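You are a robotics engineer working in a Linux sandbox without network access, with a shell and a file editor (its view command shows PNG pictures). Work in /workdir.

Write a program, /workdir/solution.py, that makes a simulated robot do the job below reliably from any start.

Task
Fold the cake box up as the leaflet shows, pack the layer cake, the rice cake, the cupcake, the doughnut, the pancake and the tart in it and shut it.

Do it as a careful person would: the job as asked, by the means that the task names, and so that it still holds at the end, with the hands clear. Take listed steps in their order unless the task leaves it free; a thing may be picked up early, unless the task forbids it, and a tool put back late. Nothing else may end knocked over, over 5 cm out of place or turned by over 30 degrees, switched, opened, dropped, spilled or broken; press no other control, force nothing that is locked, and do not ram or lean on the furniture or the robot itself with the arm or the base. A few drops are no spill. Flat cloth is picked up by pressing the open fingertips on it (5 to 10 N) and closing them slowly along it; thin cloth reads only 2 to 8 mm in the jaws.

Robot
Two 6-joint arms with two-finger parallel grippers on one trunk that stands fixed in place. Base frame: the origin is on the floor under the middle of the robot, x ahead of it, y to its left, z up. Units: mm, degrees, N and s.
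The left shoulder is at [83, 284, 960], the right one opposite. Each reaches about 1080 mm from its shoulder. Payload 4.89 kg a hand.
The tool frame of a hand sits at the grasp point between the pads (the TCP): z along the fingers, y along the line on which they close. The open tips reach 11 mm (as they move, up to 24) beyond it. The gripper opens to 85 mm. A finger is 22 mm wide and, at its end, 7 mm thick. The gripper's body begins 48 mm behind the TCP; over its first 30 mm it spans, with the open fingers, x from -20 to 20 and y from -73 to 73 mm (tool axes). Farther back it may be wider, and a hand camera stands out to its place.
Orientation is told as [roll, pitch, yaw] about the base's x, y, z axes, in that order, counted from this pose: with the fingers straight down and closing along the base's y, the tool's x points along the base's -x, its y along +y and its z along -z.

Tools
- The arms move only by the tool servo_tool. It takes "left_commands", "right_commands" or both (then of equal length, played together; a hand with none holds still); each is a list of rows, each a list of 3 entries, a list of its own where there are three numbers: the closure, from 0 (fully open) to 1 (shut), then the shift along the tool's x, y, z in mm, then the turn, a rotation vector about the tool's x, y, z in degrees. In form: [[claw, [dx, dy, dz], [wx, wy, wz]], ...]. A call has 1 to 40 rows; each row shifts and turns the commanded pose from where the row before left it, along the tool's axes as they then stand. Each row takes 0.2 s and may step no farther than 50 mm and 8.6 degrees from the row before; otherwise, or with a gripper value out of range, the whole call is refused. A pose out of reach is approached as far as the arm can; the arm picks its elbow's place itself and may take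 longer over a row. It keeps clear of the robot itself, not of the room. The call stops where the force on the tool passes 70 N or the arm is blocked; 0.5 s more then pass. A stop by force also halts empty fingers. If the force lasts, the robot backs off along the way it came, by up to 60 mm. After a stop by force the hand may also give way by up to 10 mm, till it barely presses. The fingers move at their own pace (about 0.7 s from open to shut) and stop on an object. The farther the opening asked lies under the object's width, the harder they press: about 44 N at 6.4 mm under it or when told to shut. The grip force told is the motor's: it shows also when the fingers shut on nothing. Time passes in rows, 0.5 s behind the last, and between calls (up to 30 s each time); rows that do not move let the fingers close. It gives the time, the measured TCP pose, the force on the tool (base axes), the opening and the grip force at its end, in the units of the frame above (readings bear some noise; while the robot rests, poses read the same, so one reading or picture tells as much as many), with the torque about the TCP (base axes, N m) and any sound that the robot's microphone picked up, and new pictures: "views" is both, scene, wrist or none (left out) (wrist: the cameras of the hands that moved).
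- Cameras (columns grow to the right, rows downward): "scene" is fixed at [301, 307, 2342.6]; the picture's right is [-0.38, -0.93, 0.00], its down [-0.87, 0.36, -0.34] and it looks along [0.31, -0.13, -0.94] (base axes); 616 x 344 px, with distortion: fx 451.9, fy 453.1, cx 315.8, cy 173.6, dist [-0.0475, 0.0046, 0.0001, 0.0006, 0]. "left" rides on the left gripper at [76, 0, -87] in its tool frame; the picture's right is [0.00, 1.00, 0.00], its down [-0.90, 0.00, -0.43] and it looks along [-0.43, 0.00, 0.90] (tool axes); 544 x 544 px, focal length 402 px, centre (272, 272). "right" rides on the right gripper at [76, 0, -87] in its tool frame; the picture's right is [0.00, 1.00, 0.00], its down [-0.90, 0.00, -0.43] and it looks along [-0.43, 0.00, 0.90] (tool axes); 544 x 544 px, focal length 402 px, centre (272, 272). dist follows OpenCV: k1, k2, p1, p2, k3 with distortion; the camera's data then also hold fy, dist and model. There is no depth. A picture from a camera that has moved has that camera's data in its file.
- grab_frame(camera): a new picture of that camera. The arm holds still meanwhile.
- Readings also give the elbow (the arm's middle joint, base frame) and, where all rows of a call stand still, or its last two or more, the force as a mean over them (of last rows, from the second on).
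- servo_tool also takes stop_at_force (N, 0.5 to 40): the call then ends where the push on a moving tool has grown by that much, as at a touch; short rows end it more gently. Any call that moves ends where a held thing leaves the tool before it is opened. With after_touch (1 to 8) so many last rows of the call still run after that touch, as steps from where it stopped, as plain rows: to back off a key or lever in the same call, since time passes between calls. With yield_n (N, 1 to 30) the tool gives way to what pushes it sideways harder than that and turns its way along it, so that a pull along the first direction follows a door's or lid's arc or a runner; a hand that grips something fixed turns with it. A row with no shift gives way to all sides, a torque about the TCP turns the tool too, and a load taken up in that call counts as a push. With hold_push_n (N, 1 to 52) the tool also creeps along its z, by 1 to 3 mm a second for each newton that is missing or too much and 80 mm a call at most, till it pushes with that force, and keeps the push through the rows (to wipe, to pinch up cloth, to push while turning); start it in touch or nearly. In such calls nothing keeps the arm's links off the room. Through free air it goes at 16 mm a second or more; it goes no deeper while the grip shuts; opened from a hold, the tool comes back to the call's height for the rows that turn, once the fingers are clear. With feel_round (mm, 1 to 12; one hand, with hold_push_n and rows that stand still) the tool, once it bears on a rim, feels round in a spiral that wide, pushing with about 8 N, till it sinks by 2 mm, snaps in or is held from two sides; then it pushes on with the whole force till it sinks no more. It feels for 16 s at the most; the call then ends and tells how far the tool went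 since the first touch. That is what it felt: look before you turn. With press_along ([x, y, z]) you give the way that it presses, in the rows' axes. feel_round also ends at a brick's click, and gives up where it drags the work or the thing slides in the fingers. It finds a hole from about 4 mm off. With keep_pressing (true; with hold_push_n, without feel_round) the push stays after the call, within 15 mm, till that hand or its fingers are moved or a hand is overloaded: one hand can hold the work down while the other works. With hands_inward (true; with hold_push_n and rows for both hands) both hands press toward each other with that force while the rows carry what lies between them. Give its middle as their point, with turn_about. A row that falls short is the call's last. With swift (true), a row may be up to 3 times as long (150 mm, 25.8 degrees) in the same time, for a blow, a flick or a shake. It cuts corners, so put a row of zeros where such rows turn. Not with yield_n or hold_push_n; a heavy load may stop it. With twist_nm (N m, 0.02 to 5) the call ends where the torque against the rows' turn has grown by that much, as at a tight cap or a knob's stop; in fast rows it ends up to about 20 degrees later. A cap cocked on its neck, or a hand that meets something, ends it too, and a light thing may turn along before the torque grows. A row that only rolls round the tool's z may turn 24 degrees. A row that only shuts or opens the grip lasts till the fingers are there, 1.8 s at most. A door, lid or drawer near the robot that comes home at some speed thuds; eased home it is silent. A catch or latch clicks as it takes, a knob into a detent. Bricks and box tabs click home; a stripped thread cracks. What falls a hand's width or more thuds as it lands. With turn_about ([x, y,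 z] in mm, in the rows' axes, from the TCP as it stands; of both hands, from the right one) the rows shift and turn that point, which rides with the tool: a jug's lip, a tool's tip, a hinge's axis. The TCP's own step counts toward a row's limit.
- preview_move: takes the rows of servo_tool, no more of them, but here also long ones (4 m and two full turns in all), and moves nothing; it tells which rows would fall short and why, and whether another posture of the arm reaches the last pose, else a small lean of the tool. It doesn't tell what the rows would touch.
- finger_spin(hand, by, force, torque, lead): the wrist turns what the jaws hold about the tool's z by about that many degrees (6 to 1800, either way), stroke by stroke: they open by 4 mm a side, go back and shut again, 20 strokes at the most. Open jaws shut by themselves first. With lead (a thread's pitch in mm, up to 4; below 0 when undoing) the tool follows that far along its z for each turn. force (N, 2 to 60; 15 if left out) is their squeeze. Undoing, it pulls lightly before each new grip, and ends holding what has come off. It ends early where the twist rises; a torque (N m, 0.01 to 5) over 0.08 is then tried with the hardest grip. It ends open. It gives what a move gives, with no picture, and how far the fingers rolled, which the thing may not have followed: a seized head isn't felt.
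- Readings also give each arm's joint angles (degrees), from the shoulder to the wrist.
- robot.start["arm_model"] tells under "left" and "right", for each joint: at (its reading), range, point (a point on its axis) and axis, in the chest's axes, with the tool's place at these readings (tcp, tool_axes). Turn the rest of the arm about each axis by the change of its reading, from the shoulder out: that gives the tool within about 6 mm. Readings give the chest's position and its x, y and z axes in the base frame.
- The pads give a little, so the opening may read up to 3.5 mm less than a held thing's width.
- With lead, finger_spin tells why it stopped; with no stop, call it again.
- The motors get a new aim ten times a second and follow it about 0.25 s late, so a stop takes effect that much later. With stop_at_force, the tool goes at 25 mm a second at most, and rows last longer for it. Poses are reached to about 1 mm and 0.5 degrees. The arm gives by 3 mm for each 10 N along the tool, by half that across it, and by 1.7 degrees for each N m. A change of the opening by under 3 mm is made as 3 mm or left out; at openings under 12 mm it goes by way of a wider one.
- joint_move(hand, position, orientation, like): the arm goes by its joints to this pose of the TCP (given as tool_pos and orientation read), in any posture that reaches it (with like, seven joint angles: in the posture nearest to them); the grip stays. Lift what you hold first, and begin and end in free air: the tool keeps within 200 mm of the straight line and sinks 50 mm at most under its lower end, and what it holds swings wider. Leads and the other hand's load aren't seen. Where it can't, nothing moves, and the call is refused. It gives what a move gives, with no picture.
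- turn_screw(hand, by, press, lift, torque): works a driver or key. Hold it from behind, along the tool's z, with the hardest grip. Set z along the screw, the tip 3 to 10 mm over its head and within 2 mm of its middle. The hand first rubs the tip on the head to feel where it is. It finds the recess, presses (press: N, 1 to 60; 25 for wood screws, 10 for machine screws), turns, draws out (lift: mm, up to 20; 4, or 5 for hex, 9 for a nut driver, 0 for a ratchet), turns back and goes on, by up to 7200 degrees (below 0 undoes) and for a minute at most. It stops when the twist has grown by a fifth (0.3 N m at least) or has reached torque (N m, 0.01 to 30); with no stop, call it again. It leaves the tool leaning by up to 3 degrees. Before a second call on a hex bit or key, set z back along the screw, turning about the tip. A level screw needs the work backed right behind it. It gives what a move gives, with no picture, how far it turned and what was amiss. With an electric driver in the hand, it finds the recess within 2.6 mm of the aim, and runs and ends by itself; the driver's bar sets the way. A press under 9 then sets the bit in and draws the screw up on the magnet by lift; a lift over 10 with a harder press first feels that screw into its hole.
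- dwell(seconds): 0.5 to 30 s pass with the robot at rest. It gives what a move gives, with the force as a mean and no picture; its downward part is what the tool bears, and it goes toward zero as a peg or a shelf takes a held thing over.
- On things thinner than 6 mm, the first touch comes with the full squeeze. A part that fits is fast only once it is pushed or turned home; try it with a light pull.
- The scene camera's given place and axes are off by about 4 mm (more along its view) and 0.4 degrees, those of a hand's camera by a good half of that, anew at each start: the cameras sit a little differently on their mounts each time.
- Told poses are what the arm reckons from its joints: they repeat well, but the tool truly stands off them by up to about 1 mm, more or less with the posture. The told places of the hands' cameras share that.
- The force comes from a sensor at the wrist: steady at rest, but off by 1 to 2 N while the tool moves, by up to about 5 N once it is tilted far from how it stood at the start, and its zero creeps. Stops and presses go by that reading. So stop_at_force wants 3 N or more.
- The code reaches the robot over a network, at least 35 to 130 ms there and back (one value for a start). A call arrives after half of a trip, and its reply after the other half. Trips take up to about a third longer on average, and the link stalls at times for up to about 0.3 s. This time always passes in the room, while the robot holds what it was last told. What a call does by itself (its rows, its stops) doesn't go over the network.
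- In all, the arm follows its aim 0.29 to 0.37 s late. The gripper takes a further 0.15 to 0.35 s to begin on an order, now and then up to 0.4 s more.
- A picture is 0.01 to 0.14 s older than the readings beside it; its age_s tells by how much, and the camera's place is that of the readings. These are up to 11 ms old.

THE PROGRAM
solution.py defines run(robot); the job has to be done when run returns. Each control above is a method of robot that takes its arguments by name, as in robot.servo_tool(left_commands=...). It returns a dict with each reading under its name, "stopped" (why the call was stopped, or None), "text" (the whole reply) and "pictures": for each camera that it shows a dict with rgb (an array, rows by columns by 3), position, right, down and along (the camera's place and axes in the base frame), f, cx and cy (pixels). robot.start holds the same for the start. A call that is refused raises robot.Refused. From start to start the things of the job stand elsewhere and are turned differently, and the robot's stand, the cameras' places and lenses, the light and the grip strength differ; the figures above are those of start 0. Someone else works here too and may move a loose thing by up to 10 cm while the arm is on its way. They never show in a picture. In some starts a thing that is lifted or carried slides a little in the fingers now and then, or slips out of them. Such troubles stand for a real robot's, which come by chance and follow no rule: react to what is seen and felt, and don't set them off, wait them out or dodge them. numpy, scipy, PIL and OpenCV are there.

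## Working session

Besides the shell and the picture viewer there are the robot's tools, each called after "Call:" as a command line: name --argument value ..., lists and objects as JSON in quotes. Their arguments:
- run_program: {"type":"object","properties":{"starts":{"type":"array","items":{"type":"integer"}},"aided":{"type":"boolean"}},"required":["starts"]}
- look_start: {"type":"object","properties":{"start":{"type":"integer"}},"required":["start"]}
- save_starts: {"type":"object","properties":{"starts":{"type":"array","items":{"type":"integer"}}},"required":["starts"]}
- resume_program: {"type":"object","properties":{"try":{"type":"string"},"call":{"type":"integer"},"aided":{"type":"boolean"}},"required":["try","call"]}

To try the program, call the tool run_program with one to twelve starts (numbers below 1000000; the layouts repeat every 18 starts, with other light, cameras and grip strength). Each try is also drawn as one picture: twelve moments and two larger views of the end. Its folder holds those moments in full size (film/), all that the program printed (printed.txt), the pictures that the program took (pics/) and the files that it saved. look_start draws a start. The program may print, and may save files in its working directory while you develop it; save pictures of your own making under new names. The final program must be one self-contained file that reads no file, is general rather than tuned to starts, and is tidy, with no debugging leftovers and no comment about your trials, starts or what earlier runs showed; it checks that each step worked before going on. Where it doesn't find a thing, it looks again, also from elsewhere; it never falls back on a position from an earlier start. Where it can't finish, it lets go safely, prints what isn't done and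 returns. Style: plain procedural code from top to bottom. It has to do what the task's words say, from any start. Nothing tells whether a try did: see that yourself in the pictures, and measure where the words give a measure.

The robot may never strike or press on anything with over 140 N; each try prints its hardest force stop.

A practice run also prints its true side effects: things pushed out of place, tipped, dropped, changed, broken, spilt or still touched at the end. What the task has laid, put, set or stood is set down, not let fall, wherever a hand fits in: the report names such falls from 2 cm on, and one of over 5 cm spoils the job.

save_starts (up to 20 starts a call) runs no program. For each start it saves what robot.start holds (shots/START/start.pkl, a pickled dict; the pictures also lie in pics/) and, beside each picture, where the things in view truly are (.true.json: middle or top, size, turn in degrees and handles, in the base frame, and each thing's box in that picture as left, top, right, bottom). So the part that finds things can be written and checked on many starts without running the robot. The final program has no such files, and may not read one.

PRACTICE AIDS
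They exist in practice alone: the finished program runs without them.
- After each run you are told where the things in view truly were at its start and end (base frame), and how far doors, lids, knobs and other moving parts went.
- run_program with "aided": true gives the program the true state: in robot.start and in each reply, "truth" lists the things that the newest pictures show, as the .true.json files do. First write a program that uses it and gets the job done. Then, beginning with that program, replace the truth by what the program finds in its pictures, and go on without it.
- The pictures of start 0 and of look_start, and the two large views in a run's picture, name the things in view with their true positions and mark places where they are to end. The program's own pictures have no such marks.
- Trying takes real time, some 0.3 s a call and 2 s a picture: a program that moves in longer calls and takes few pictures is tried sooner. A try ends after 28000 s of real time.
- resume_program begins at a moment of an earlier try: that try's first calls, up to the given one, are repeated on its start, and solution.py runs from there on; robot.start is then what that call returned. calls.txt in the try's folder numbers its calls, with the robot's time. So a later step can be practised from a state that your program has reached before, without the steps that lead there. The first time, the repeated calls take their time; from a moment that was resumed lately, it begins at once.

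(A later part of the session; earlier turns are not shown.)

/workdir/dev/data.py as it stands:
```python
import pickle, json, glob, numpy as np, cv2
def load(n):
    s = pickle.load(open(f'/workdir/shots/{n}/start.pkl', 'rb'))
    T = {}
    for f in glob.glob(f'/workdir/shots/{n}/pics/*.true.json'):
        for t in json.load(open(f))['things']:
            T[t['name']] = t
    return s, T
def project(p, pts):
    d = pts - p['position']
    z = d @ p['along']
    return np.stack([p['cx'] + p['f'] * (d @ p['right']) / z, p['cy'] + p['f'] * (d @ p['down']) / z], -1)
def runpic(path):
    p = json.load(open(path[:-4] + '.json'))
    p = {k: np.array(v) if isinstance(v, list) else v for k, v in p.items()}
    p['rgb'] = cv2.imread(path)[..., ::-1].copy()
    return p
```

```bash
cd /workdir; cat dev/p3_fold.py dev/p5_run.py dev/debug.py dev/res.py
```

```text
# ---------------------------------------------------------------- finding the blank and bringing it to the table's edge

def survey(y, x=640, pitch=6):
    """Pictures of the table from high up, with the hands that far to either side."""
    move({hand: [(np.array([x, END[hand] * y, 1140.0]), turn(Y, -pitch) @ DOWN, OPEN)] * 2 for hand in 'FL'})
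    return [look(hand) for hand in 'FL']


def find_blank():
    for y, x in ((160, 640), (260, 700), (160, 560)):
        views = survey(y, x)
        box, share = fit_box(views, edges_of('flat'), spot_box(views, 'flat', range(-180, 180, 3)), (12, 6), True)
        if share > 0.6:
            state['side'] = 1 if cos(box[2]) > 0 else -1
            state['box'] = np.array([box[0], state['side'] * box[1], (state['side'] * box[2] + 90) % 180 - 90])
            take_stock(state['robot'].dwell(seconds=0.5))
            return
    raise Stuck('the flat box was not found')


def calibrate():
    """Finds how the hand cameras sit on their mounts, from pictures of the blank with the hands turned."""
    for attempt in range(3):
        for name in mount:
            mount[name] = np.zeros(6)
        views = []
        for spin, height in ((-80, 330), (80, 330), (0, 390)):
            views += look_over_box('flat', height, spin)
        state['box'], share = fit_box(views, edges_of('flat'), state['box'], calibrate=True)
        if share > 0.75:
            return learn_table_colour(views)
        locate('flat')
    raise Stuck('the pictures of the flat box do not agree')


def feel_table_edge():
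    y = placed([(x, y, 0) for x, y in whole(OUTLINE)], state['box'])[:, 1].min() - 35
    spot = lambda x, z: at(np.array([x, y, z]), DOWN, 0, box=(0, 0, 0))
    for x in (555, 480):
        go('F', spot(x, 110), spot(x, 15))
        if not touch('F', spot(x, -12), step=5) and touch('F', spot(state['box'][0], -12), step=5):
            state['edge'] = pose['F'][0][0] + 11
            return go('F', here('F', -25 * X), here('F', 130 * Z - 25 * X))
        go('F', here('F', 110 * Z))
    raise Stuck("the table's edge was not found")


def map_boards():
    """A function that tells how far points on the table are from the leaf boards."""
    xs, ys = np.arange(450, 1150, 4.0), np.arange(-750, 750, 4.0)
    leaf = sum(likeness(view, grid(xs, ys, state['table'] + 10), 'leaf')[0] > 0 for view in survey(380, 660))
    leaf = cv2.morphologyEx((leaf > 0).astype(np.uint8), cv2.MORPH_OPEN, np.ones((3, 3)))
    leaf[xs < state['edge']] = 0
    distance = 4 * distance_transform_edt(leaf == 0) - 6
    return lambda points: map_coordinates(distance, [(points[:, 0] - xs[0]) / 4, (points[:, 1] - ys[0]) / 4], order=1, mode='nearest')


def plan_slide(room):
    """The blank's way to a place where its near side overhangs the table, clear of the boards."""
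    start, rim = state['box'], edges_of('flat')[0][::3]
    working = np.vstack([rim, [(0, 360, 0)]])
    goals = [np.array([state['edge'] + 42, y, 0]) for y in range(-220, 140, 5)]
    goal = max(goals, key=lambda box: min(room(placed(working, box)).min(), 35) - 0.1 * abs(box[1] + 50))
    share = np.linspace(0, 1, int(max(np.linalg.norm(goal[:2] - start[:2]) / 10, abs(goal[2] - start[2]) / 2, 2)) + 1)[:, None]
    bends = [np.array([0, y, yaw]) for y in range(-40, 41, 10) for yaw in (-8, -4, 0, 4, 8)]
    way = lambda bend: start + (goal - start) * share + bend * sin(180 * share)
    return way(max(bends, key=lambda bend: sum(min(room(placed(rim, box)).min(), 12) for box in way(bend)) - 0.05 * np.abs(bend).sum()))


def slide_blank(room):
    """Pushes the blank along with a fingertip in a notch of its outline at either end."""
    for attempt in range(5):
        locate('flat')
        way = plan_slide(room)
        if (np.abs(way[-1] - way[0]) < [7, 20, 2.5]).all():
            return
        notch, off, axes = {}, {}, {}
        for hand, corner in (('F', np.array([95.0, -152, 0])), ('L', np.array([84.0, 294, 0]))):
            flank = np.array([-1 if (placed(corner, way[-1]) - placed(corner, way[0]))[0] > 8 else 1, 1, 1])
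            notch[hand], off[hand] = corner * flank, np.array([14, 4 * END[hand], 0]) * flank
            axes[hand] = leaning(hand, 12 * (hand == 'F'), 0, 25 * flank[0] if flank[0] > 0 else -12)
        spot = lambda hand, z, clear=1, box=None: at(notch[hand] + clear * off[hand] + z * Z - lowest(axes[hand]), axes[hand], 0, box)
        move({hand: [spot(hand, 110), spot(hand, 10)] for hand in 'FL'})
        level = {}
        for hand in 'FL':
            felt = touch(hand, spot(hand, -6))
            level[hand] = (tip_of(hand) + lowest(axes[hand]))[2] - 1 if felt else 0.3
        move({hand: [spot(hand, level[hand])] + [spot(hand, level[hand], 0, box) for box in [way[0], *way, way[-1]]] for hand in 'FL'}, step=15)
        state['box'] = way[-1]
        move({hand: [spot(hand, 3), spot(hand, 110)] for hand in 'FL'})
    raise Stuck("the flat box would not come to the table's edge")


# ---------------------------------------------------------------- holding and creasing

def other(hand):
    return 'L' if hand == 'F' else 'F'


def let_go(hand):
    state['pinned'] = None
    go(hand, here(hand, -110 * aim[hand][1][:, 2]))


def hold(hand, y, stage):
    """Locates the box and pins it to the table at a point of its middle line."""
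    axes = leaning(hand, 30, 90)
    for attempt in range(3):
        seen = fit_box([locate(stage)[other(hand)]], edges_of(stage), state['box'], (3,))[1]
        go(hand, at(np.array([0, y, 5]) - 130 * axes[:, 2], axes, 30), at(np.array([0, y, 5]) - 60 * axes[:, 2], axes, 30))
        if touch(hand, at(np.array([0, y, 0]), axes, 30), step=5) and tip_of(hand)[2] < 16:
            down = (aim[hand][1].T @ -Z * [1, state['side'], 1]).tolist()
            move({hand: [here(hand)] * 6}, hold_push_n=40, keep_pressing=True, press_along=down)
            box, share = fit_box([look(other(hand))], edges_of(stage), state['box'], (5, 3))
            stayed = share > 0.3 and np.abs(box - state['box']).max() < 4
            if force[hand][2] > 25 and (stayed or seen < 0.6):
                state['pinned'] = (hand, (box if stayed and share > 0.7 else state['box'])[:2] - pose[hand][0][:2])
                return
        let_go(hand)
    raise Stuck('the box could not be held down')


def bore(load, hand):
    """How much of an earlier force reading has gone, now that the hand is clear."""
    wait(0.8)
    return np.linalg.norm(load - force_on(hand))


def pry_up(hand, hinge, out, length, axes):
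    """Lifts a flat panel by the grip of a finger's flank on its edge.  Gives where the hinge and the table were felt."""
    face, miss = 11, 0
    for attempt in range(4):
        outside = hinge + out * (length + face + 7 + miss)
        go(hand, at(outside + 70 * Z, axes, 0), at(outside + 10 * Z, axes, 0))
        touch(hand, at(outside - 8 * Z, axes, 0))
        low, free = tip_of(hand)[2], force_on(hand)
        if not touch(hand, at(outside - 16 * out + low * Z, axes, 0), step=1.5):
            go(hand, at(outside + 70 * Z, axes, 0))
            continue
        miss = (tip_of(hand) - hinge) @ out - face - length
        arc = lambda a, press=9 + attempt: at(hinge + out * (miss + length * cos(a) + 1.5 * sin(a) + face - press) + Z * (low - 2 + length * sin(a)), axes, 0)
        go(hand, *[arc(0, press) for press in (0, 2, 4, 6, 8)], *[arc(a) for a in (0, 0, 0, 2, 4, 7, 10, 14, 20, 26, 32, 36, 36, 36)])
        push = (force_on(hand) - free) @ out
        go(hand, arc(36, 0), at(hinge + out * (length + face + 7 + miss) + 22 * Z, axes, 0))
        if push > 4:
            return hinge + out * miss, low
    raise Stuck('a panel would not come up from the table')


def crease(hand, hinge, out, length, angle, axes, seconds):
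    """Folds a flat panel past the angle at which it is to stay, since the card springs back."""
    hinge, out = np.array([*hinge, 0.0]), np.array([*out, 0.0])
    face, heel = 11, -lowest(axes)[2]
    felt, low = pry_up(hand, hinge, out, length, axes)

    def arc(a):
        flank = felt + out * (1.5 * sin(a) + face - np.interp(a, [25, 60], [5.5, 2.5]))
        if a <= 90:
            return at(flank + out * length * cos(a) + Z * (max(low, heel) + length * (sin(a) - sin(11))), axes, 0)
        return at(flank + out * (length - 10) * cos(a) + Z * (heel + 0.5 + (length - 10) * sin(a) - 1.5 * cos(a)), axes, 0)

    go(hand, at(felt + out * (length + face + 5) + Z * max(low, heel), axes, 0), *[arc(a) for a in (11, 11, 11, *range(14, angle, 6), angle)])
    wait(seconds)
    load = force_on(hand)
    go(hand, *[arc(a) for a in np.linspace(angle, angle / 2, 6)], at(felt + out * (0.4 * length + face) + 70 * Z, axes, 0))
    if bore(load, hand) < 1.2:
        raise Stuck('a panel slipped from the finger')


def fold_ear(hand, flank, first, seconds):
    """Sweeps the ear at the hand's own end of a side wall into the box, lifting it over the slots in the base."""
    end = END[hand]

    def spot(a, z=None, off=0):
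        along, normal = np.array([-flank * sin(a), end * cos(a), 0]), np.array([flank * cos(a), end * sin(a), 0])
        flesh = max(np.abs(normal) @ [11, 7, 0], np.abs(normal) @ [8, 13, 0])
        radius, height = np.interp(a, [45, 110], [44, 35]), np.interp(a, [45, 110], [8, 22])
        point = np.array([flank * 96.5, end * 78.2, z or height]) + radius * along + (1.5 + flesh + off) * normal
        return at(point, leaning(hand, np.interp(a, [0, 60], [12, 0])), 0)

    for attempt in range(3):
        off = 10 if first else 42
        go(hand, spot(first, 85, off), spot(first, 14, off), *[spot(a) for a in range(first, 71, 10)])
        if move({hand: [spot(a) for a in (*range(80, 162, 10), 162)]}, stop_at_force=6):
            wait(seconds)
            load = force_on(hand)
            go(hand, *[spot(a, 22) for a in np.linspace(162, 65, 6)], spot(65, 85))
            if bore(load, hand) > 0.3:
                return
        else:
            wall = lambda x, z: at(np.array([flank * x, end * 45, z]), DOWN, 0)
            go(hand, spot(60, 22), spot(60, 85), wall(75, 85), wall(75, 36), wall(92, 36), wall(92, 36), wall(75, 36), wall(75, 85), step=20)
        first = 20
    raise Stuck('an ear would not fold')


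def fold_sides_and_ears():
    hold('L', 25, 'flat')
    for flank in (-1, 1):
        lean = next((a for a in (0, 8, 15) if in_reach('F', at(np.array([flank * 165, -15, 0]), leaning('F', a), 0))), 20)
        crease('F', (flank * 96.5, -15), (flank, 0), 48.2, 152, leaning('F', lean), 10)
    for flank in (1, -1):
        fold_ear('F', flank, 0, 1.5)
    let_go('L')
    hold('F', -20, 'walled')
    for flank in (1, -1):
        fold_ear('L', flank, 0, 1.5)
    let_go('F')


# ---------------------------------------------------------------- the double front wall

def finger(hand, point, lean, across, opening=0):
    """The waypoint that has a point of the fingertips, that far along the jaws' line, at the given point."""
    axes = leaning(hand, lean)
    return at(point - axes[:, 1] * across, axes, opening)


def reach_under(hand, y):
    """Slips the fingertips, just outside the table's edge, under the end of the card that lies at y.  Gives their x."""
    end = END[hand]
    outside = min(state['edge'] - placed((0, y, 0), state['box'])[0] - 21, -60)
    for x in (outside, outside - 7):
        spot = lambda beyond, z: finger(hand, np.array([x, y + end * beyond, z]), 45, -7 * end)
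        go(hand, spot(45, 130), spot(45, 22))
        if not touch(hand, spot(45, -7), step=5, push=5):
            go(hand, spot(-4, -7), spot(-17, 0), step=6)
            return x * X
    raise Stuck('there is no room to reach under the card')


def front_point(wall, roll, distance):
    """A point on the inner wall's outer face, with the front wall raised and the rest rolled over by these angles."""
    way = lambda a: np.array([0, -cos(a), sin(a)])
    return (np.array([0, -81.5, 1.5]) + 48 * way(wall) + 7 * way(wall + min(roll / 2, 60))
            + distance * way(wall + roll) + 1.5 * way(wall + roll - 90))


def square_sides():
    for flank in (1, -1):
        spot = lambda x, z: at(np.array([flank * x, -45, z]), DOWN, 0)
        go('F', spot(135, 85), spot(135, 36))
        go('F', *[spot(106, 36)] * 3, step=8)
        go('F', spot(125, 36), spot(125, 85))


def raise_front():
    """Stands the front wall up from its overhanging corner and creases the roll."""
    for attempt in range(3):
        corner = reach_under('F', -183)
        go('F', *[finger('F', front_point(a, 10, 33) + corner * np.interp(a, [15, 50], [1, 0]), np.interp(a, [30, 90], [45, 30]), 7) for a in range(2, 91, 4)])
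        go('F', *[finger('F', front_point(91, a, 32), np.interp(a, [10, 90], [30, 0]), np.interp(a, [85, 100], [7, -7])) for a in range(15, 126, 10)], step=4)
        wait(3)
        load = force_on('F')
        go('F', *[finger('F', front_point(wall, roll, 38), 0, 7) for wall, roll in ((90, 100), (90, 80), (80, 65), (65, 55), (45, 45))], step=8)
        if bore(load, 'F') > 1.5:
            return
    raise Stuck('the front wall would not come up')


def pinch_front():
    """Straddles the front wall and rolls the inner wall down against it.  True if the two lie together."""
    line = -35 * X

    def pinch(roll):
        # The finger goes low on the inner wall and then rises, which draws the tabs over the base.
        point, lean = front_point(90, roll, np.interp(roll, [125, 155, 180], [32, 43, 36])) + line, (180 - roll) / 2
        opening = (point[1] + 83.5) / cos(lean)
        return finger('F', point, lean, opening / 2, opening - np.interp(roll, [155, 180], [0, 4]))

    go('F', *[finger('F', front_point(42, 42, 38) + line, 45, 28, 56)] * 3)
    go('F', *[finger('F', front_point(wall, roll, 34) + line, 45, 28, 56) for wall, roll in ((50, 50), (65, 60), (80, 70), (90, 80), (90, 90))], step=6)
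    go('F', *[pinch(roll) for roll in (*range(97, 150, 7), *range(150, 181, 3))], step=3)
    wait(0.8)
    height = tip_of('F')[2]
    for lift in (3, 6, 9, 12):
        if gap['F'] > 13:
            go('F', *[at(line + [0, gap['F'] / 2 - 84, height + lift], DOWN, 6.5)] * 4)
    return gap['F'] <= 13


def press_tabs_home():
    """While one hand guides the double wall low down, the other presses its top till the tabs click into their slots."""
    axes = leaning('L', 25)
    top = lambda z, back=0: at(np.array([75, -75, z]) - back * axes[:, 2], axes, 0)
    guide = lambda opening: at(np.array([-35, -78, 8]), DOWN, opening)
    go('F', *[here('F', opening=14)] * 3, guide(14), *[guide(9.5)] * 5, step=5)
    state['pinned'] = None
    go('L', here('L', (0, 0, 25)), here('L', (0, 20, 60)), at(np.array([55, -10, 65]), leaning('L', 35, 90), 30), top(65, 60), top(64))
    for opening in (9.5, 6.5, 10.5, 6.5):
        go('F', *[guide(opening)] * 6)
        go('L', *[top(32)] * 4, step=3)
        go('L', top(50), step=6)
        if 'click' in state['heard']:
            break
    go('F', *[guide(16)] * 4)
    go('L', top(38), top(38), top(64), step=6)
    go('L', top(65, 110))


def lock_front():
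    for attempt in range(3):
        hold('L', 25, 'lid' if attempt else 'walled')
        square_sides()
        if attempt == 0:
            raise_front()
        state['heard'] = ''
        if pinch_front():
            press_tabs_home()
        else:
            let_go('L')
        go('F', *[here('F', opening=40)] * 4, here('F', 100 * Z, 40))
        if 'click' in state['heard']:
            return
    raise Stuck('the front wall did not lock')


# ---------------------------------------------------------------- the lid

def crease_wings_and_flap():
    """The flap gets only half a crease: it has to spring against the front wall to keep the lid shut."""
    hold('F', 180, 'locked')
    for flank in (-1, 1):
        crease('L', (flank * 92.2, 228), (flank, 0), 40, 170, DOWN, 5)
    crease('L', (0, 282.6), (0, 1), 40.4, 90, leaning('L', 0, 90), 0.5)
    let_go('F')


def behind_lid(angle, distance):
    """A point on the outer face of the back wall and the lid, raised in one line by the angle."""
    return np.array([0, 81.5 + distance * cos(angle) + 1.5 * sin(angle), 1.5 + distance * sin(angle) - 1.5 * cos(angle)])


def raise_lid():
    hold('F', -20, 'tray')
    for flank in (1, -1):
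        fold_ear('L', flank, 70, 5)
    for attempt in range(3):
        corner = reach_under('L', 282.6)
        back = lambda angle, distance=176: finger('L', behind_lid(angle, distance) + corner * 0.9, 45, -7)
        go('L', *[back(a) for a in range(5, 96, 5)], step=10)
        wait(5)
        load = force_on('L')
        go('L', *[back(a) for a in range(90, 21, -4)], back(22, 270))
        go('L', here('L', 130 * Z))
        if bore(load, 'L') > 0.3:
            return let_go('F')
    raise Stuck('the lid would not come up')


def push_onto_table():
    """Two fingertips on the near wall push the tray in from the table's edge."""
    for attempt in range(3):
        locate('tray')
        way = state['edge'] + 106 - state['box'][0]
        if way < 8:
            return
        spot = lambda x, z, box=None: at(np.array([x, 8, z]), DOWN, OPEN, box)
        goal = np.array([state['box'][0] + way, state['box'][1], 0])
        go('F', spot(-125, 100), spot(-125, 22))
        go('F', spot(-109, 22), spot(-109, 22, goal), step=8)
        state['box'] = goal
        go('F', spot(-125, 22), spot(-125, 100))
    raise Stuck('the tray would not come onto the table')


def run(robot):
    state['robot'] = robot
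    take_stock(robot.start)
    find_blank()
    calibrate()
    feel_table_edge()
    slide_blank(map_boards())
    fold_sides_and_ears()
    lock_front()
    crease_wings_and_flap()
    raise_lid()
    push_onto_table()


# ======== development aids ========
import pickle, traceback
np.set_printoptions(precision=1, suppress=True, linewidth=200)
TR = {}
LOG = open('log.txt', 'w')
_note = note
def note(reply):
    for t in reply.get('truth') or []:
        TR[t['name'].replace('cake box ', '')] = t
    state['last'] = reply
    for l in reply['text'].split('\n'):
        if not l.startswith(('stopped in row', 'left_', 'right_', 'clock', 'chest', 'left joints', 'right joints', 'taken', 'stops so far')) or (l.startswith('stopped') and 'as was asked' not in l and 'left the tool' not in l):
            print('   !', l[:200])
    _note(reply)
    if state['box'] is not None and 'clock' in reply and asked:
        who = [f.name for f in traceback.extract_stack()[-7:-1] if f.name not in ('g', 'move', 'go', 'run', 'resumed')][-2:]
        print(state['calls'], reply['clock'], '/'.join(w[:10] for w in who), true_box(), *['%s%s%s g%.0f/%.1f' % (h, tip_of(h), force_on(h), gap[h], squeeze[h]) for h in 'FL'], angles(), file=LOG, flush=True)
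    return reply

def true_box():
    b = TR.get('cake box')
    return np.array([b['centre'][0], b['centre'][1] * state['side'], (state['side'] * b['yaw'] + 90) % 180 - 90], float) if b else np.zeros(3)

def angles():
    sh = lambda n: ''.join(w[0] for w in n.split()[2:])
    return ' '.join('%s=%.0f' % (sh(t['name']), t['now']) for t in sorted(state['last'].get('truth') or [], key=lambda t: t['name']) if 'now' in t and abs(t['now']) > 1.5)

def traced(name, text=None, grab=None):
    f = globals()[name]
    def g(*a, **k):
        r = f(*a, **k)
        if grab and TR:
            note(state['robot'].grab_frame(camera=grab))
        print('%s #%d' % (name[:9], state['calls']), text(r, *a, **k) if text else '')
        return r
    globals()[name] = g

def staged(name):
    f = globals()[name]
    def g(*a, **k):
        r = f(*a, **k)
        print('STATE after', name, 'call', state['calls'], 't', state['last'].get('clock'), repr(dict(side=state['side'], edge=round(float(state['edge'] or 0), 1), box=np.round(state['box'], 1).tolist(), mount={k: np.round(v, 2).tolist() for k, v in mount.items()}, table={k: np.round(v).tolist() for k, v in table_colour.items()})), file=open('states.txt', 'a'))
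        return r
    globals()[name] = g

VIEWS = []
_look = look
def look(hand):
    v = _look(hand)
    VIEWS.append(dict({k: x for k, x in v.items() if k not in ('rgb', 'clear')}, rgb=state['last']['pictures'][arm(hand)]['rgb'], gap=gap[hand], side=state['side'], truth=dict(TR), box=state['box'], mount=dict(mount), table=dict(table_colour), by=[f.name for f in traceback.extract_stack()[-7:-1] if f.name != 'g']))
    return v

_fit = fit_box
def fit_box(*a, **k):
    r = _fit(*a, **k)
    state['share'] = r[1]
    state['fit'] = r[0]
    return r

class Counted:
    def __init__(self, robot): self.robot = robot; state['calls'] = 0
    def __getattr__(self, name):
        f = getattr(self.robot, name)
        if not callable(f): return f
        def g(**k):
            state['calls'] += 1
            return f(**k)
        return g

traced('calibrate', lambda r: '%s %.2f L%s R%s' % (state['box'] - true_box(), state['share'], mount['left'], mount['right']))
traced('feel_table_edge', lambda r: '%.1f' % state['edge'])
traced('locate', lambda r, stage: '%s %s err%s %.2f %s' % (stage, state['box'], state['box'] - true_box(), state['share'], angles()))
traced('hold', lambda r, h, *a: '%s shift%s %.2f' % (h, state['fit'] - state['box'], state['share']))
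traced('pry_up', lambda r, h, hinge, *a: 'miss%s low%.1f' % (r[0] - hinge, r[1]))
traced('bore', lambda r, *a: '%.1f %s' % (r, angles()))
traced('press_tabs_home', lambda r: angles())
traced('pinch_front', lambda r: '%.1f %s %s' % (gap['F'], force_on('F'), angles()))
def cake_err(r, name):
    t = TR.get(name)
    if r is None or not t: return str(r)
    return '%s err%s yaw%.0f' % (r, r[:2] - np.array(t['centre'][:2]) * [1, state['side']], (r[2] - state['side'] * t['yaw'] + 90) % 180 - 90)
if 'pick' in globals():
    traced('pick', lambda r, hand, name, *a: '%s %s %s sq%.1f' % (name, hand, r, squeeze[hand]))
    traced('set_down', lambda r, hand, name, *a: '%s %s true%s' % (name, r, name in TR and (turn(Z, -state['box'][2]) @ (np.array(TR[name]['centre']) * [1, state['side'], 1] - placed((0, 0, 0), state['box'])), TR[name]['tilt'])))
    traced('lid_is_shut', lambda r: '%s %.2f %s' % (r, state['share'], angles()))
for name in ('slide_blank', 'fold_sides_and_ears', 'lock_front', 'crease_wings_and_flap', 'raise_lid', 'push_onto_table', 'pack_cakes'):
    if name in globals(): staged(name)

def restore(robot, d, calls=0):
    state['calls'] = calls
    state.update(robot=robot, side=d['side'], edge=d['edge'], box=np.array(d['box']))
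    mount.update({k: np.array(v) for k, v in d['mount'].items()})
    table_colour.update({k: np.array(v, np.float32) for k, v in d['table'].items()})
    take_stock(robot.dwell(seconds=0.5))

_run = run
def run(robot):
    try:
        (resumed if 'resumed' in globals() else _run)(Counted(robot))
    except Stuck as e:
        print('STUCK', e, [f.name for f in traceback.extract_tb(e.__traceback__) if f.name != 'g'][2:], angles(), tip_of('F'), tip_of('L'))
    finally:
        pickle.dump(VIEWS, open('views.pkl', 'wb'))

def resumed(robot):
    restore(robot, {'side': -1, 'edge': 600.2, 'box': [651.1, -65.7, 0.7], 'mount': {'left': [1.16, 1.01, 1.69, 0.2, 0.12, 0.41], 'right': [-0.86, -2.04, 3.75, 0.26, 0.04, 0.3]}, 'table': {'left': [121.0, 89.0, 64.0], 'right': [117.0, 84.0, 58.0]}}, 31)
    fold_sides_and_ears()
    lock_front()
    crease_wings_and_flap()
    raise_lid()
    push_onto_table()
```

```bash
cd /workdir; cat dev/steps.py | sed -n '/def lid_point/,$p'; cat dev/t_cake.py; ls runs | tail -8; cat runs/045_start1/states.txt; cat dev/lay.py; python3 dev/lay.py
```

```text
def lid_point(back, lid, d):
    way = lambda a: np.array([0, cos(a), sin(a)])
    return np.array([0, 81.5, 1.5]) + 48.2 * way(back) + d * way(back + lid) + 1.5 * way(back + lid - 90)

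def lid_finger(point, lean, across=-7):
    R = leaning('L', lean)
    return at(point - R[:, 1] * across, R, 0)

def wings_and_flap():
    aside('L')
    hold('F', 0, 180)
    for sx in (-1, 1):
        fold('L', (sx * 92.2, 228), (sx, 0), 40, 170, DOWN)
    fold('L', (0, 282.6), (0, 1), 40.4, 172, leaning('L', 0, 90))
    let_go('F')

def raise_lid():
    corner = -83 * X
    start = corner + [0, 306, -12]
    move({'L': [lid_finger(start + 100 * Z, 45), lid_finger(start + 20 * Z, 45)]})
    move({'L': [lid_finger(start - 8 * Z, 45)]}, step=4, stop_at_force=6); show('L', 'low')
    move({'L': [lid_finger(corner + [0, 277, -20], 45), lid_finger(corner + [0, 264, 0], 45)]}, step=5, stop_at_force=15); show('L', 'under')
    move({'L': [lid_finger(lid_point(a, 6, 133) + corner * np.interp(a, [10, 50], [1, 0]), np.interp(a, [30, 90], [45, 30])) for a in range(0, 93, 3)]}); show('L', '90'); angles(); angles(cam=arm('L'))
    move({'L': [lid_finger(lid_point(91, a, 133), np.interp(a, [10, 70], [30, 0])) for a in range(9, 42, 3)]}); show('L', '40'); angles(cam=arm('L'))

def shut_lid():
    move({'F': [here('F', (0, 0, 10)), here('F', (0, -40, 70)), here('F', (0, -110, 70))]})
    R = leaning('F', 45)
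    move({'F': [at((0, -120, 30), R, 0), at((0, -91, 30), R, 0)]})
    for part in ((45, 50, 55, 60), (65, 70), (73, 76), (79, 82), (85, 88), (90, 92), (94,), (96,)):
        move({'L': [lid_finger(lid_point(91, a, 133), np.interp(a, [10, 70], [30, 0])) for a in part]}, step=5); show('L', part[-1]); angles(cam=arm('L'))
    move({'L': [here('L', (0, 0, 100))]}, step=10, views='both'); angles(cam=arm('L'))

def refold_ear(hand, sx, sy, final, wait):
    def spot(a, z=14, off=0):
        d = np.array([-sx * sin(a), sy * cos(a), 0])
        n = np.array([sx * cos(a), sy * sin(a), 0])
        reach = max(11 * abs(n[0]) + 7 * abs(n[1]), 8 * abs(n[0]) + 13 * abs(n[1]))
        return at(np.array([sx * 96.5, sy * 78.2, z]) + 36 * d + (1.5 + reach + off) * n, DOWN, 0)
    move({hand: [spot(70, 110, 10), spot(70, 14, 10)]})
    move({hand: [spot(a) for a in [*range(70, final, 10), final, final]] + [spot(final)] * (5 * wait)}); show(hand); angles()
    move({hand: [spot(a) for a in np.linspace(final, 65, 6)] + [spot(65, 110)]}); angles()

def polar(a, r):
    return np.array([0, 81.5 + r * cos(a) + 1.5 * sin(a), 1.5 + r * sin(a) - 1.5 * cos(a)])

def scoop_lid():
    corner = -83 * X
    start = corner + [0, 325, -12]
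    move({'L': [lid_finger(start + 150 * Z, 45), lid_finger(start + 20 * Z, 45)]})
    move({'L': [lid_finger(start - 8 * Z, 45)]}, step=4, stop_at_force=6); show('L', 'low')
    move({'L': [lid_finger(corner + [0, 277, -20], 45), lid_finger(corner + [0, 264, 0], 45)]}, step=5, stop_at_force=15); show('L', 'under')
    move({'L': [lid_finger(polar(a, 176) + corner * np.interp(a, [10, 45], [1, 0]), 45) for a in range(5, 96, 5)]}, step=10); angles()

def clamp_back(lid, d=45, z=24):
    top, rear = lid_point(91, lid, d), np.array([0, 83.0, z])
    v = rear - top
    lean, gap = np.degrees(np.arctan2(-v[2], v[1])), np.linalg.norm(v)
    return at((top + rear) / 2, leaning('L', lean), gap)

def flap_point(lid, flap, d):
    way = lambda a: np.array([0, cos(a), sin(a)])
    return lid_point(91, lid, 153) - 1.5 * way(1 + lid) + d * way(91 + lid + flap) + 1.5 * way(1 + lid + flap)
import sys,time,glob; sys.path.insert(0,'dev')
from data import load
exec(open('dev/p1_head.py').read()+open('dev/p2_vision.py').read())
np.set_printoptions(precision=1,suppress=True,linewidth=200)
D={}; tiles={}
for n in range(38):
    s,T=load(n)
    state['box']=np.array([*T['cake box']['centre'][:2],T['cake box']['yaw']],float)
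    views=[as_view(s['pictures'][k],k,85) for k in ('left','right')]
    learn_table_colour(views)
    views=[v for v in views if np.isfinite(table_colour[v['arm']]).all()]
    for name in CAKES:
        t=T[name]; c=np.array(t['centre'],float)
        vis=[v for v in views if colours_at(v,grid(c[0]+np.arange(-25,26,5.),c[1]+np.arange(-25,26,5.),c[2]+5))[1].all()]
        r=spot_cake(views,name,np.arange(600,1100,2.),np.arange(-700,700,2.))
        if vis:
            D.setdefault(name,[]).append('%d:%s'%(n,None if r is None else '%.0f,%.0f,%.0f/%.2f'%(*(r[:2]-c[:2]),(r[2]-t['yaw']+90)%180-90 if CAKES[name][0]>CAKES[name][1] else 0,state['score'])))
            g=grid(np.arange(40,-40,-1.)+c[0],np.arange(40,-40,-1.)+c[1],750+PATCHES[name][2])
            tiles.setdefault(name,[]).append((likeness(vis[0],g,name)[0]*127+128).astype('u1'))
        elif r is not None and np.linalg.norm(r[:2]-c[:2])>25: print('false',n,name,r,state['score'])
for k,v in D.items(): print(k,*v)
cv2.imwrite('/tmp/a.png',np.vstack([np.hstack((v*20)[:16]) for v in tiles.values()]))
037_start0
038_start0
039_start0
040_start0
042_start1
043_start1
044_start1
045_start1
STATE after fold_sides_and_ears call 82 t 187.9 {'side': -1, 'edge': 600.2, 'box': [655.1, -65.2, 0.5], 'mount': {'left': [1.16, 1.01, 1.69, 0.2, 0.12, 0.41], 'right': [-0.86, -2.04, 3.75, 0.26, 0.04, 0.3]}, 'table': {'left': [121.0, 89.0, 64.0], 'right': [117.0, 84.0, 58.0]}}
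STATE after lock_front call 147 t 342.3 {'side': -1, 'edge': 600.2, 'box': [658.8, -74.9, 0.7], 'mount': {'left': [1.16, 1.01, 1.69, 0.2, 0.12, 0.41], 'right': [-0.86, -2.04, 3.75, 0.26, 0.04, 0.3]}, 'table': {'left': [121.0, 89.0, 64.0], 'right': [117.0, 84.0, 58.0]}}
STATE after crease_wings_and_flap call 180 t 433.9 {'side': -1, 'edge': 600.2, 'box': [659.4, -73.8, 1.4], 'mount': {'left': [1.16, 1.01, 1.69, 0.2, 0.12, 0.41], 'right': [-0.86, -2.04, 3.75, 0.26, 0.04, 0.3]}, 'table': {'left': [121.0, 89.0, 64.0], 'right': [117.0, 84.0, 58.0]}}
STATE after raise_lid call 205 t 512.8 {'side': -1, 'edge': 600.2, 'box': [664.5, -76.3, 1.1], 'mount': {'left': [1.16, 1.01, 1.69, 0.2, 0.12, 0.41], 'right': [-0.86, -2.04, 3.75, 0.26, 0.04, 0.3]}, 'table': {'left': [121.0, 89.0, 64.0], 'right': [117.0, 84.0, 58.0]}}
STATE after push_onto_table call 220 t None {'side': -1, 'edge': 600.2, 'box': [713.0, -116.8, -11.2], 'mount': {'left': [1.16, 1.01, 1.69, 0.2, 0.12, 0.41], 'right': [-0.86, -2.04, 3.75, 0.26, 0.04, 0.3]}, 'table': {'left': [121.0, 89.0, 64.0], 'right': [117.0, 84.0, 58.0]}}
import json,pickle,numpy as np,cv2
ims=[]
for i in range(18):
    T={t['name']:t for t in json.load(open(f'shots/{i}/pics/000_scene.true.json'))['things']}
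    for c in ['left','right']:
        for t in json.load(open(f'shots/{i}/pics/000_{c}.true.json'))['things']: T.setdefault(t['name'],t)
    p=pickle.load(open(f'shots/{i}/start.pkl','rb'))['pictures']['scene']
    s=1 if abs(T['cake box']['yaw'])<90 else -1
    xs=np.arange(1200,480,-3.);ys=np.arange(800,-800,-3.)
    Y,X=np.meshgrid(ys,xs)
    d=np.stack([X,Y*s,0*X+740],-1)-p['position'];z=d@p['along'];a=d@p['right']/z;b=d@p['down']/z
    r2=a*a+b*b;k=p.get('dist',np.zeros(5));g=1+k[0]*r2+k[1]*r2*r2
    im=cv2.remap(p['rgb'],(a*g*p['f']+p['cx']-.5).astype('f4'),(b*g*p.get('fy',p['f'])+p['cy']-.5).astype('f4'),cv2.INTER_LINEAR)
    cv2.line(im,(0,200),(533,200),(0,255,0),1);cv2.putText(im,str(i),(5,20),0,0.7,(255,255,0),2)
    ims.append(im)
    o=[]
    for m,e in (('cupcake','layer cake'),('doughnut','tart')):
        c=np.array(T[m]['centre'][:2]);u=np.array(T[e]['centre'][:2])-c;u/=np.linalg.norm(u);v=np.array([-u[1],u[0]])
        P=np.array([c+u*a+v*b for a in np.linspace(-135,135,28) for b in (-50,50)]);P[:,1]*=s
        Q=P[P[:,0]<700+150]
        o.append((round(P[np.abs(P[:,1]).argmin(),1]),round(Q[np.abs(Q[:,1]).argmin(),1]) if len(Q) else None))
    o.sort()
    print(i,s,T['cake box']['centre'][0],T['cake box']['centre'][1]*s,(s*T['cake box']['yaw']+90)%180-90,o)
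cv2.imwrite('/tmp/a.png',np.vstack([np.hstack(ims[i:i+3]) for i in range(0,18,3)])[...,::-1])
0 1 842.0 8.0 17.0 [(-182, -225), (421, 421)]
1 -1 784.0 -136.0 11.0 [(-343, -366), (240, 262)]
2 -1 838.0 -115.0 26.0 [(-357, -357), (211, 211)]
3 -1 738.0 48.0 4.0 [(-241, -279), (361, 413)]
4 -1 738.0 -53.0 9.0 [(-356, -356), (296, 296)]
5 1 788.0 -121.0 10.0 [(-382, -382), (213, 244)]
6 -1 767.0 -5.0 -19.0 [(-346, -353), (311, 311)]
7 -1 763.0 -57.0 -21.0 [(-271, -271), (317, 392)]
8 -1 846.0 -41.0 24.0 [(-293, -293), (280, 284)]
9 -1 801.0 -7.0 22.0 [(-338, -338), (289, 297)]
10 1 794.0 93.0 23.0 [(-228, -228), (387, 463)]
11 1 819.0 -74.0 5.0 [(-340, -340), (226, 264)]
12 -1 768.0 -37.0 -1.0 [(-280, -280), (432, 432)]
13 -1 810.0 118.0 5.0 [(-225, -225), (472, 556)]
14 -1 818.0 -131.0 10.0 [(-348, -348), (229, 301)]
15 -1 772.0 -45.0 -19.0 [(-386, -386), (264, 264)]
16 1 822.0 -41.0 7.0 [(-253, -411), (348, 379)]
17 -1 831.0 -92.0 4.0 [(-386, -386), (314, 320)]
```

```bash
cd /workdir; ls runs/034* runs/037* runs/038*; for r in 034 037 038; do echo "=== $r"; sed -n '/^def run/,$p' runs/${r}_*/solution.py 2>/dev/null | head -70; done; nproc; free -g
```

```text
runs/034_start0:
calls.txt
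film
film.png
pics
printed.txt
solution.py

runs/037_start0:
calls.txt
film
film.png
pics
printed.txt
solution.py

runs/038_start0:
calls.txt
film
film.png
pics
printed.txt
solution.py
=== 034
def run(robot):
    begin(robot)
    fold('L', (0, 282.6), (0, 1), 40.4, 90, leaning('L', 0, 90), wait=0.5)
    let_go('F')
    aside('L')
    hold('F', 0, -20)
    for sx in (1, -1):
        refold_ear('L', sx, 1, 162, 5)
    scoop_lid()
    note(robot.dwell(seconds=5))
    move({'L': [lid_finger(polar(a, 176), 45) for a in range(95, 29, -5)]}); angles()
    move({'F': [here('F', -AIM['F'][1][:, 2] * 100)]}); angles()
    R = leaning('F', 45)
    move({'F': [at((0, -130, 100), R, 0), at((0, -120, 20), R, 0), at((0, -90, 20), R, 0)]}); show('F')
    move({'L': [lid_finger(polar(a, np.interp(a, [50, 85], [176, 110])), 45) for a in range(30, 91, 5)]}); angles()
    move({'L': [lid_finger(lid_point(91, a, 55), np.interp(a, [10, 70], [45, 20])) for a in range(5, 61, 5)]}, step=5); show('L'); angles()
=== 037
def run(robot):
    begin(robot)
    a = clamp_back(58, 50, 34)
    move({'L': [(a[0] + [0, 3, 3], a[1], a[2] + 4), a]}, step=2); show('L'); angles()
    move({'L': [clamp_back(62, 48, 34), clamp_back(68, 48, 32)]}, step=3); show('L'); angles()
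    move({'F': [here('F', (0, -50, 0))]}); angles()
    R = leaning('F', 0, 90)
    move({'F': [at((0, -150, 75), R, 0)]})
    for f in (48, 75, 90, 100, 106):
        p = flap_point(68, f, 38)
        move({'F': [at((0, p[1] - 11, p[2] - np.interp(f, [75, 100], [8, -2])), R, 0)]}, step=3); show('F', f); angles()
    for lid in (72, 76, 80):
        p = flap_point(lid, 100, 28)
        move({'L': [clamp_back(lid + 2, 48, 30)], 'F': [at((0, p[1] - 11, max(p[2], 58)), R, 0)]}, step=3); show('F', lid); show('L'); angles()
    move({'F': [here('F', (0, -15, 0))]}, step=5, views='both'); angles()
=== 038
def run(robot):
    begin(robot)
    R = leaning('F', 15, 90)
    move({'F': [at((0, -100, 100), R, 0), at((0, -58, 90), R, 0)]})
    for z in (70, 60, 54, 50, 46, 43):
        move({'F': [at((0, -58, z), R, 0)] * 2}, step=3); note(robot.dwell(seconds=0.6)); show('F', z); angles()
    move({'L': [here('L', -AIM['L'][1][:, 2] * 100)]}); angles()
    for z in (48, 52, 60, 100):
        move({'F': [at((0, -58, z), R, 0)] * 2}, step=3); note(robot.dwell(seconds=0.6)); show('F', z); angles()
    for i in range(3):
        note(robot.dwell(seconds=20)); angles()
    move({'F': [at((0, -58, 200), DOWN, 85)]}, views='both')
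2
               total        used        free      shared  buff/cache   available
Mem:               3           0           3           0           0           3
Swap:              0           0           0
```

```bash
cd /workdir; for r in 034 037 038; do echo "=== $r"; cat runs/${r}_*/printed.txt | cut -c1-220 | tail -32; done; cat shots/1/pics/000_scene.true.json | python3 -c "
import json,sys
for t in json.load(sys.stdin)['things']: print(t)"
```

```text
=== 034
pry miss 0.3 low 0.1 push 16.8
 L tip [  0.3 325.6  24.5] F [-0.9 17.1  7. ] gap 0.0 34.3 t 349.2
    llw=98 rlw=100 lbe=80 left_side=89 right_side=89 inner_wall=90 [([668.0, 4.0, 742.0], 2.0, 0)]
   rest lid_flap=14 llw=98 rlw=100 lbe=80 left_side=89 right_side=89 [([668.0, 4.0, 742.0], 2.0, 0)]
final L tip [  0.2 294.   32.6] F [-0.7  4.5 -0.7] gap 0.0 33.5 t 356.0
    llw=98 rlw=100 lbe=80 left_side=89 right_side=89 inner_wall=90 [([668.0, 4.0, 742.0], 2.0, 0)]
    llw=98 rlw=100 lbe=80 left_side=89 right_side=89 inner_wall=90 [([669.0, 4.0, 742.0], 2.0, 0)]
hold F tip [  1.2 -19.4   7.6] F [-7.8 -2.6 40.9] gap 31.3 7.0 t 370.1
 L tip [71.9 48.7 14.2] F [-0.4  1.  -0.2] gap 0.0 35.0 t 380.6
    inner_wall=90 front_wall=89 wall_top=89 right_side=89 lfe=90 left_side=89 lbe=80 [([669.0, 4.0, 741.0], 2.0, 0)]
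    inner_wall=90 front_wall=89 wall_top=89 lfe=90 right_side=89 left_side=89 lbe=80 [([669.0, 4.0, 741.0], 2.0, 0)]
 L tip [-71.1  49.1  13.8] F [1.3 0.1 0. ] gap 0.0 35.1 t 393.8
    inner_wall=90 front_wall=89 wall_top=89 left_side=89 lfe=90 right_side=89 rbe=93 [([669.0, 4.0, 741.0], 2.0, 0)]
    inner_wall=90 front_wall=89 wall_top=89 lfe=90 right_side=89 left_side=89 rbe=93 [([669.0, 4.0, 741.0], 2.0, 0)]
low L tip [-82.3 330.8 -24.7] F [ 0.3 -0.2  1.3] gap 0.0 35.9 t 401.3
under L tip [-82.3 271.3  -3.9] F [0.7 6.8 2.4] gap 0.0 35.6 t 405.1
    inner_wall=90 lid_flap=48 front_wall=89 wall_top=89 lid=10 lfe=90 right_side=89 left_side=89 [([670.0, 4.0, 741.0], 1.0, 0)]
    inner_wall=90 front_wall=89 wall_top=89 lid_flap=48 lfe=90 right_side=89 left_side=89 [([670.0, 4.0, 741.0], 1.0, 0)]
   ! stopped in row 3 (right hand): the held thing left the tool; the commanded pose is now the measured one
    wall_top=89 lid_flap=48 inner_wall=90 front_wall=89 lfe=90 llw=98 rlw=100 right_side=89 [([670.0, 2.0, 741.0], 1.0, 0)]
 F tip [ -0.3 -89.9  20.3] F [-1.4 -1.7 -0.7] gap 0.0 32.4 t 428.9
    lid=4 front_wall=89 wall_top=89 inner_wall=90 lfe=90 llw=98 lid_flap=48 back_wall=85 [([670.0, 1.0, 742.0], 2.0, 0)]
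 L tip [ 1.2 39.6 75. ] F [-0.7  1.1  3.3] gap 0.0 36.0 t 436.4
    front_wall=89 wall_top=89 inner_wall=90 lid=58 lfe=90 back_wall=91 lid_flap=48 llw=98 [([669.0, 1.0, 741.0], 2.0, 0)]
=== 037
 L tip [ 0.6 61.5 56.5] F [1.3 2.2 2.6] gap 61.9 0.2 t 441.3
    front_wall=89 wall_top=89 back_wall=91 lid=56 lbe=96 rbe=93 lid_flap=48 llw=98 rlw=100 [([670.0, 1.0, 741.0], 2.0, 0)]
 L tip [ 0.7 60.2 52. ] F [1.6 1.5 2.8] gap 58.7 0.6 t 442.7
    front_wall=89 wall_top=89 back_wall=91 lid=66 lid_flap=48 lbe=96 rbe=93 llw=98 rlw=100 [([670.0, 1.0, 741.0], 2.0, 0)]
    back_wall=91 lid=66 front_wall=89 wall_top=89 lbe=96 rbe=93 lid_flap=48 llw=98 rlw=100 [([670.0, 1.0, 741.0], 2.0, 0)]
48 F tip [  -0.4 -108.7   80.2] F [ 0.4 -0.1  0.2] gap 0.0 32.0 t 451.1
    lid_flap=48 back_wall=91 wall_top=89 lid=66 lbe=96 rbe=93 front_wall=89 llw=98 rlw=100 [([670.0, 1.0, 741.0], 2.0, 0)]
75 F tip [ -0.3 -98.4  66.2] F [ 1.  -2.4  0.3] gap 0.0 34.2 t 453.1
    lid_flap=70 back_wall=90 wall_top=89 lid=66 front_wall=89 lbe=96 rbe=93 llw=98 rlw=100 [([670.0, 1.0, 741.0], 2.0, 0)]
90 F tip [ -0.6 -90.9  67. ] F [ 0.1 -3.5 -0.2] gap 0.0 33.8 t 454.6
    lid_flap=82 wall_top=89 back_wall=90 lid=64 front_wall=89 lbe=96 rbe=93 llw=98 rlw=100 [([670.0, 1.0, 741.0], 2.0, 0)]
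100 F tip [ -0.6 -84.5  68.5] F [ 1.5 -3.8  0.7] gap 0.0 34.1 t 456.0
    lid_flap=92 wall_top=89 back_wall=90 lid=62 front_wall=89 lbe=96 rbe=93 llw=98 rlw=100 [([670.0, 1.0, 741.0], 2.0, 0)]
106 F tip [ -1.2 -80.5  67.7] F [ 0.9 -3.4  0.1] gap 0.0 33.6 t 457.2
    lid_flap=98 wall_top=89 back_wall=90 lid=62 front_wall=89 lbe=96 rbe=93 llw=98 rlw=100 [([670.0, 1.0, 741.0], 2.0, 0)]
72 F tip [ -1.1 -83.6  65.5] F [ 0.1 -2.3 -1.6] gap 0.0 32.1 t 458.5
 L tip [ 1.1 60.  50. ] F [0.1 3.4 7.4] gap 59.0 2.2 t 458.5
    wall_top=89 back_wall=91 lid=69 front_wall=89 lbe=96 rbe=93 llw=98 rlw=100 left_side=89 [([670.0, 1.0, 741.0], 2.0, 0)]
76 F tip [ -0.8 -84.3  58.1] F [ 0.2 -1.9  0.2] gap 0.0 35.0 t 459.9
 L tip [ 0.9 59.9 47.3] F [0.9 1.6 4. ] gap 58.7 0.6 t 459.9
    wall_top=89 back_wall=90 front_wall=89 lid=74 lbe=96 rbe=93 llw=98 rlw=100 left_side=89 [([670.0, 1.0, 741.0], 2.0, 0)]
80 F tip [  0.2 -83.   57.3] F [-0.2 -2.6 -0.2] gap 0.0 34.4 t 461.6
 L tip [ 0.6 59.1 47. ] F [1.7 2.4 7.4] gap 56.5 1.8 t 461.6
    wall_top=89 back_wall=89 front_wall=89 lid=78 lbe=96 rbe=93 llw=98 rlw=100 left_side=89 [([670.0, 1.0, 741.0], 2.0, 0)]
    lid_flap=95 wall_top=89 back_wall=89 front_wall=89 lid=79 left_side=89 right_side=89 [([670.0, 0.0, 741.0], 2.0, 0)]
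=== 038
70 F tip [ -0.6 -58.1  70.3] F [ 0.1 -1.4  0.8] gap 0.0 33.3 t 468.2
    back_wall=87 wall_top=89 lid=87 front_wall=89 lbe=89 rbe=89 llw=98 rlw=99 left_side=89 [([670.0, -1.0, 741.0], 2.0, 0)]
60 F tip [ -0.6 -57.7  60.2] F [-0.1 -0.4  0.3] gap 0.0 34.0 t 471.2
    wall_top=89 back_wall=87 inner_wall=90 front_wall=89 lid=90 lbe=89 rbe=89 llw=98 rlw=99 [([670.0, -1.0, 741.0], 2.0, 0)]
54 F tip [ -0.4 -57.9  54.4] F [ 0.4 -0.2  0.9] gap 0.0 34.3 t 473.8
    wall_top=89 back_wall=87 inner_wall=90 front_wall=89 lid=92 lbe=89 rbe=89 llw=98 [([670.0, -1.0, 741.0], 2.0, 0)]
50 F tip [ -0.5 -57.9  50.3] F [ 0.3 -0.7  0.5] gap 0.0 33.9 t 476.4
    wall_top=89 back_wall=88 inner_wall=90 front_wall=89 lid=94 lbe=90 rbe=90 llw=98 [([670.0, -1.0, 741.0], 2.0, 0)]
46 F tip [ -0.5 -57.9  47.3] F [-0.2 -0.5  3.7] gap 0.0 34.1 t 479.1
    wall_top=89 back_wall=88 inner_wall=90 front_wall=89 lid=95 lbe=90 rbe=90 llw=98 [([670.0, -1.0, 741.0], 2.0, 0)]
43 F tip [ -0.5 -57.9  47. ] F [-1.5 -0.1  8.5] gap 0.0 33.5 t 481.5
    wall_top=89 back_wall=88 inner_wall=90 front_wall=89 lid=95 lbe=90 rbe=90 llw=98 [([670.0, -1.0, 741.0], 2.0, 0)]
    wall_top=89 inner_wall=90 front_wall=89 lid=95 llw=98 rlw=99 left_side=90 right_side=90 [([670.0, -1.0, 741.0], 2.0, 0)]
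48 F tip [ -0.4 -57.8  48.3] F [ 0.4 -0.7 -1. ] gap 0.0 31.9 t 485.6
    wall_top=89 inner_wall=90 front_wall=89 lid=95 llw=98 rlw=99 left_side=90 right_side=90 [([670.0, -1.0, 742.0], 2.0, 0)]
52 F tip [ -0.4 -57.8  52.2] F [-0.3 -0.7 -0.9] gap 0.0 31.6 t 488.2
    wall_top=89 inner_wall=90 front_wall=89 lid=95 llw=98 rlw=99 left_side=90 right_side=90 [([670.0, -1.0, 742.0], 2.0, 0)]
60 F tip [ -0.2 -57.8  59.5] F [ 0.3 -0.1 -1. ] gap 0.0 31.8 t 491.0
    wall_top=89 inner_wall=90 front_wall=89 lid=95 llw=98 rlw=99 back_wall=88 left_side=90 [([670.0, -1.0, 742.0], 2.0, 0)]
100 F tip [ -0.8 -57.6 100.2] F [ 0.4 -0.5 -1.2] gap 0.0 32.3 t 496.0
    wall_top=89 inner_wall=90 front_wall=89 lid=95 back_wall=88 lbe=90 llw=98 rbe=90 [([670.0, -1.0, 742.0], 2.0, 0)]
    wall_top=89 inner_wall=90 front_wall=89 lid=95 back_wall=88 lbe=90 llw=98 rbe=90 [([670.0, -1.0, 742.0], 2.0, 0)]
    wall_top=89 inner_wall=90 front_wall=89 lid=95 back_wall=88 lbe=90 llw=98 rbe=90 [([670.0, -1.0, 742.0], 2.0, 0)]
    wall_top=89 inner_wall=90 front_wall=89 lid=95 back_wall=88 lbe=90 llw=98 rbe=90 [([670.0, -1.0, 742.0], 2.0, 0)]
{'name': 'cake box', 'centre': [784.0, 136.0, 741.0], 'size': [193.0, 163.0, 3.0], 'yaw': 169.0, 'tilt': 0, 'foot_top_z': [740.0, 743.0], 'box': [262, 167, 328, 236]}
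{'name': 'layer cake', 'centre': [862.0, 413.0, 765.0], 'size': [44.0, 34.0, 31.0], 'yaw': 65.0, 'tilt': 0, 'foot_top_z': [750.0, 781.0], 'box': [203, 220, 220, 235]}
{'name': 'cake box inside', 'top': [783.0, 134.0, 743.0], 'size': [166.0, 126.0], 'yaw': 169.0}
{'name': 'rice cake', 'centre': [798.0, -318.0, 765.0], 'size': [44.0, 34.0, 31.0], 'yaw': -73.0, 'tilt': 0, 'foot_top_z': [750.0, 781.0], 'box': [386, 118, 401, 135]}
{'name': 'cupcake', 'centre': [792.0, 461.0, 767.0], 'size': [43.0, 43.0, 35.0], 'yaw': 53.0, 'tilt': 0, 'foot_top_z': [750.0, 785.0], 'box': [202, 247, 216, 260]}
{'name': 'doughnut', 'centre': [882.0, -307.0, 760.0], 'size': [48.0, 46.0, 20.0], 'yaw': -85.0, 'tilt': 0, 'foot_top_z': [750.0, 770.0], 'box': [370, 106, 382, 118]}
{'name': 'pancake', 'centre': [722.0, 510.0, 761.0], 'size': [52.0, 30.0, 23.0], 'yaw': 68.0, 'tilt': 0, 'foot_top_z': [750.0, 773.0], 'box': [198, 275, 216, 289]}
{'name': 'tart', 'centre': [967.0, -296.0, 761.0], 'size': [44.0, 44.0, 22.0], 'yaw': -70.0, 'tilt': 0, 'foot_top_z': [750.0, 771.0], 'box': [354, 93, 365, 104]}
{'name': 'cake box right front ear', 'centre': [685.0, 264.0, 741.0], 'handles': [[693.0, 285.0, 741.0]], 'moves': 'turns', 'axis': [0.98, -0.18, 0.0], 'pivot': [679.0, 235.0, 741.0], 'now': -0.0, 'shut_open': [90.0, 0.0], 'box': [269, 237, 290, 253]}
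{'name': 'cake box right side', 'centre': [665.0, 158.0, 741.0], 'moves': 'turns', 'axis': [0.18, 0.98, 0.0], 'pivot': [689.0, 154.0, 741.0], 'now': 0.0, 'shut_open': [90.0, 0.0], 'box': [285, 215, 334, 249]}
{'name': 'cake box inner wall', 'centre': [813.0, 293.0, 741.0], 'handles': [[816.0, 309.0, 741.0]], 'moves': 'turns', 'axis': [0.98, -0.18, 0.0], 'pivot': [809.0, 270.0, 741.0], 'now': 0.0, 'shut_open': [90.0, 0.0], 'box': [235, 193, 268, 247]}
{'name': 'cake box wall top', 'centre': [808.0, 267.0, 741.0], 'moves': 'turns', 'axis': [0.98, -0.18, 0.0], 'pivot': [807.0, 264.0, 741.0], 'now': -0.0, 'shut_open': [90.0, 0.0], 'box': [248, 192, 270, 242]}
{'name': 'cake box front wall', 'centre': [803.0, 240.0, 741.0], 'moves': 'turns', 'axis': [0.98, -0.18, 0.0], 'pivot': [799.0, 216.0, 741.0], 'now': -0.0, 'shut_open': [90.0, 0.0], 'box': [249, 186, 284, 243]}
{'name': 'leaf board', 'centre': [792.0, 461.0, 745.0], 'size': [100.0, 270.0, 10.0], 'yaw': 58.0, 'tilt': 0, 'foot_top_z': [740.0, 750.0], 'box': [192, 212, 228, 299]}
{'name': 'cake box right back ear', 'centre': [646.0, 55.0, 741.0], 'handles': [[646.0, 34.0, 741.0]], 'moves': 'turns', 'axis': [-0.98, 0.18, 0.0], 'pivot': [650.0, 81.0, 741.0], 'now': 0.0, 'shut_open': [90.0, 0.0], 'box': [327, 210, 347, 228]}
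{'name': 'cake box lid flap', 'centre': [729.0, -161.0, 741.0], 'handles': [[726.0, -173.0, 741.0]], 'moves': 'turns', 'axis': [-0.98, 0.18, 0.0], 'pivot': [732.0, -142.0, 741.0], 'now': 0.0, 'shut_open': [90.0, 0.0], 'box': [356, 146, 387, 188]}
```

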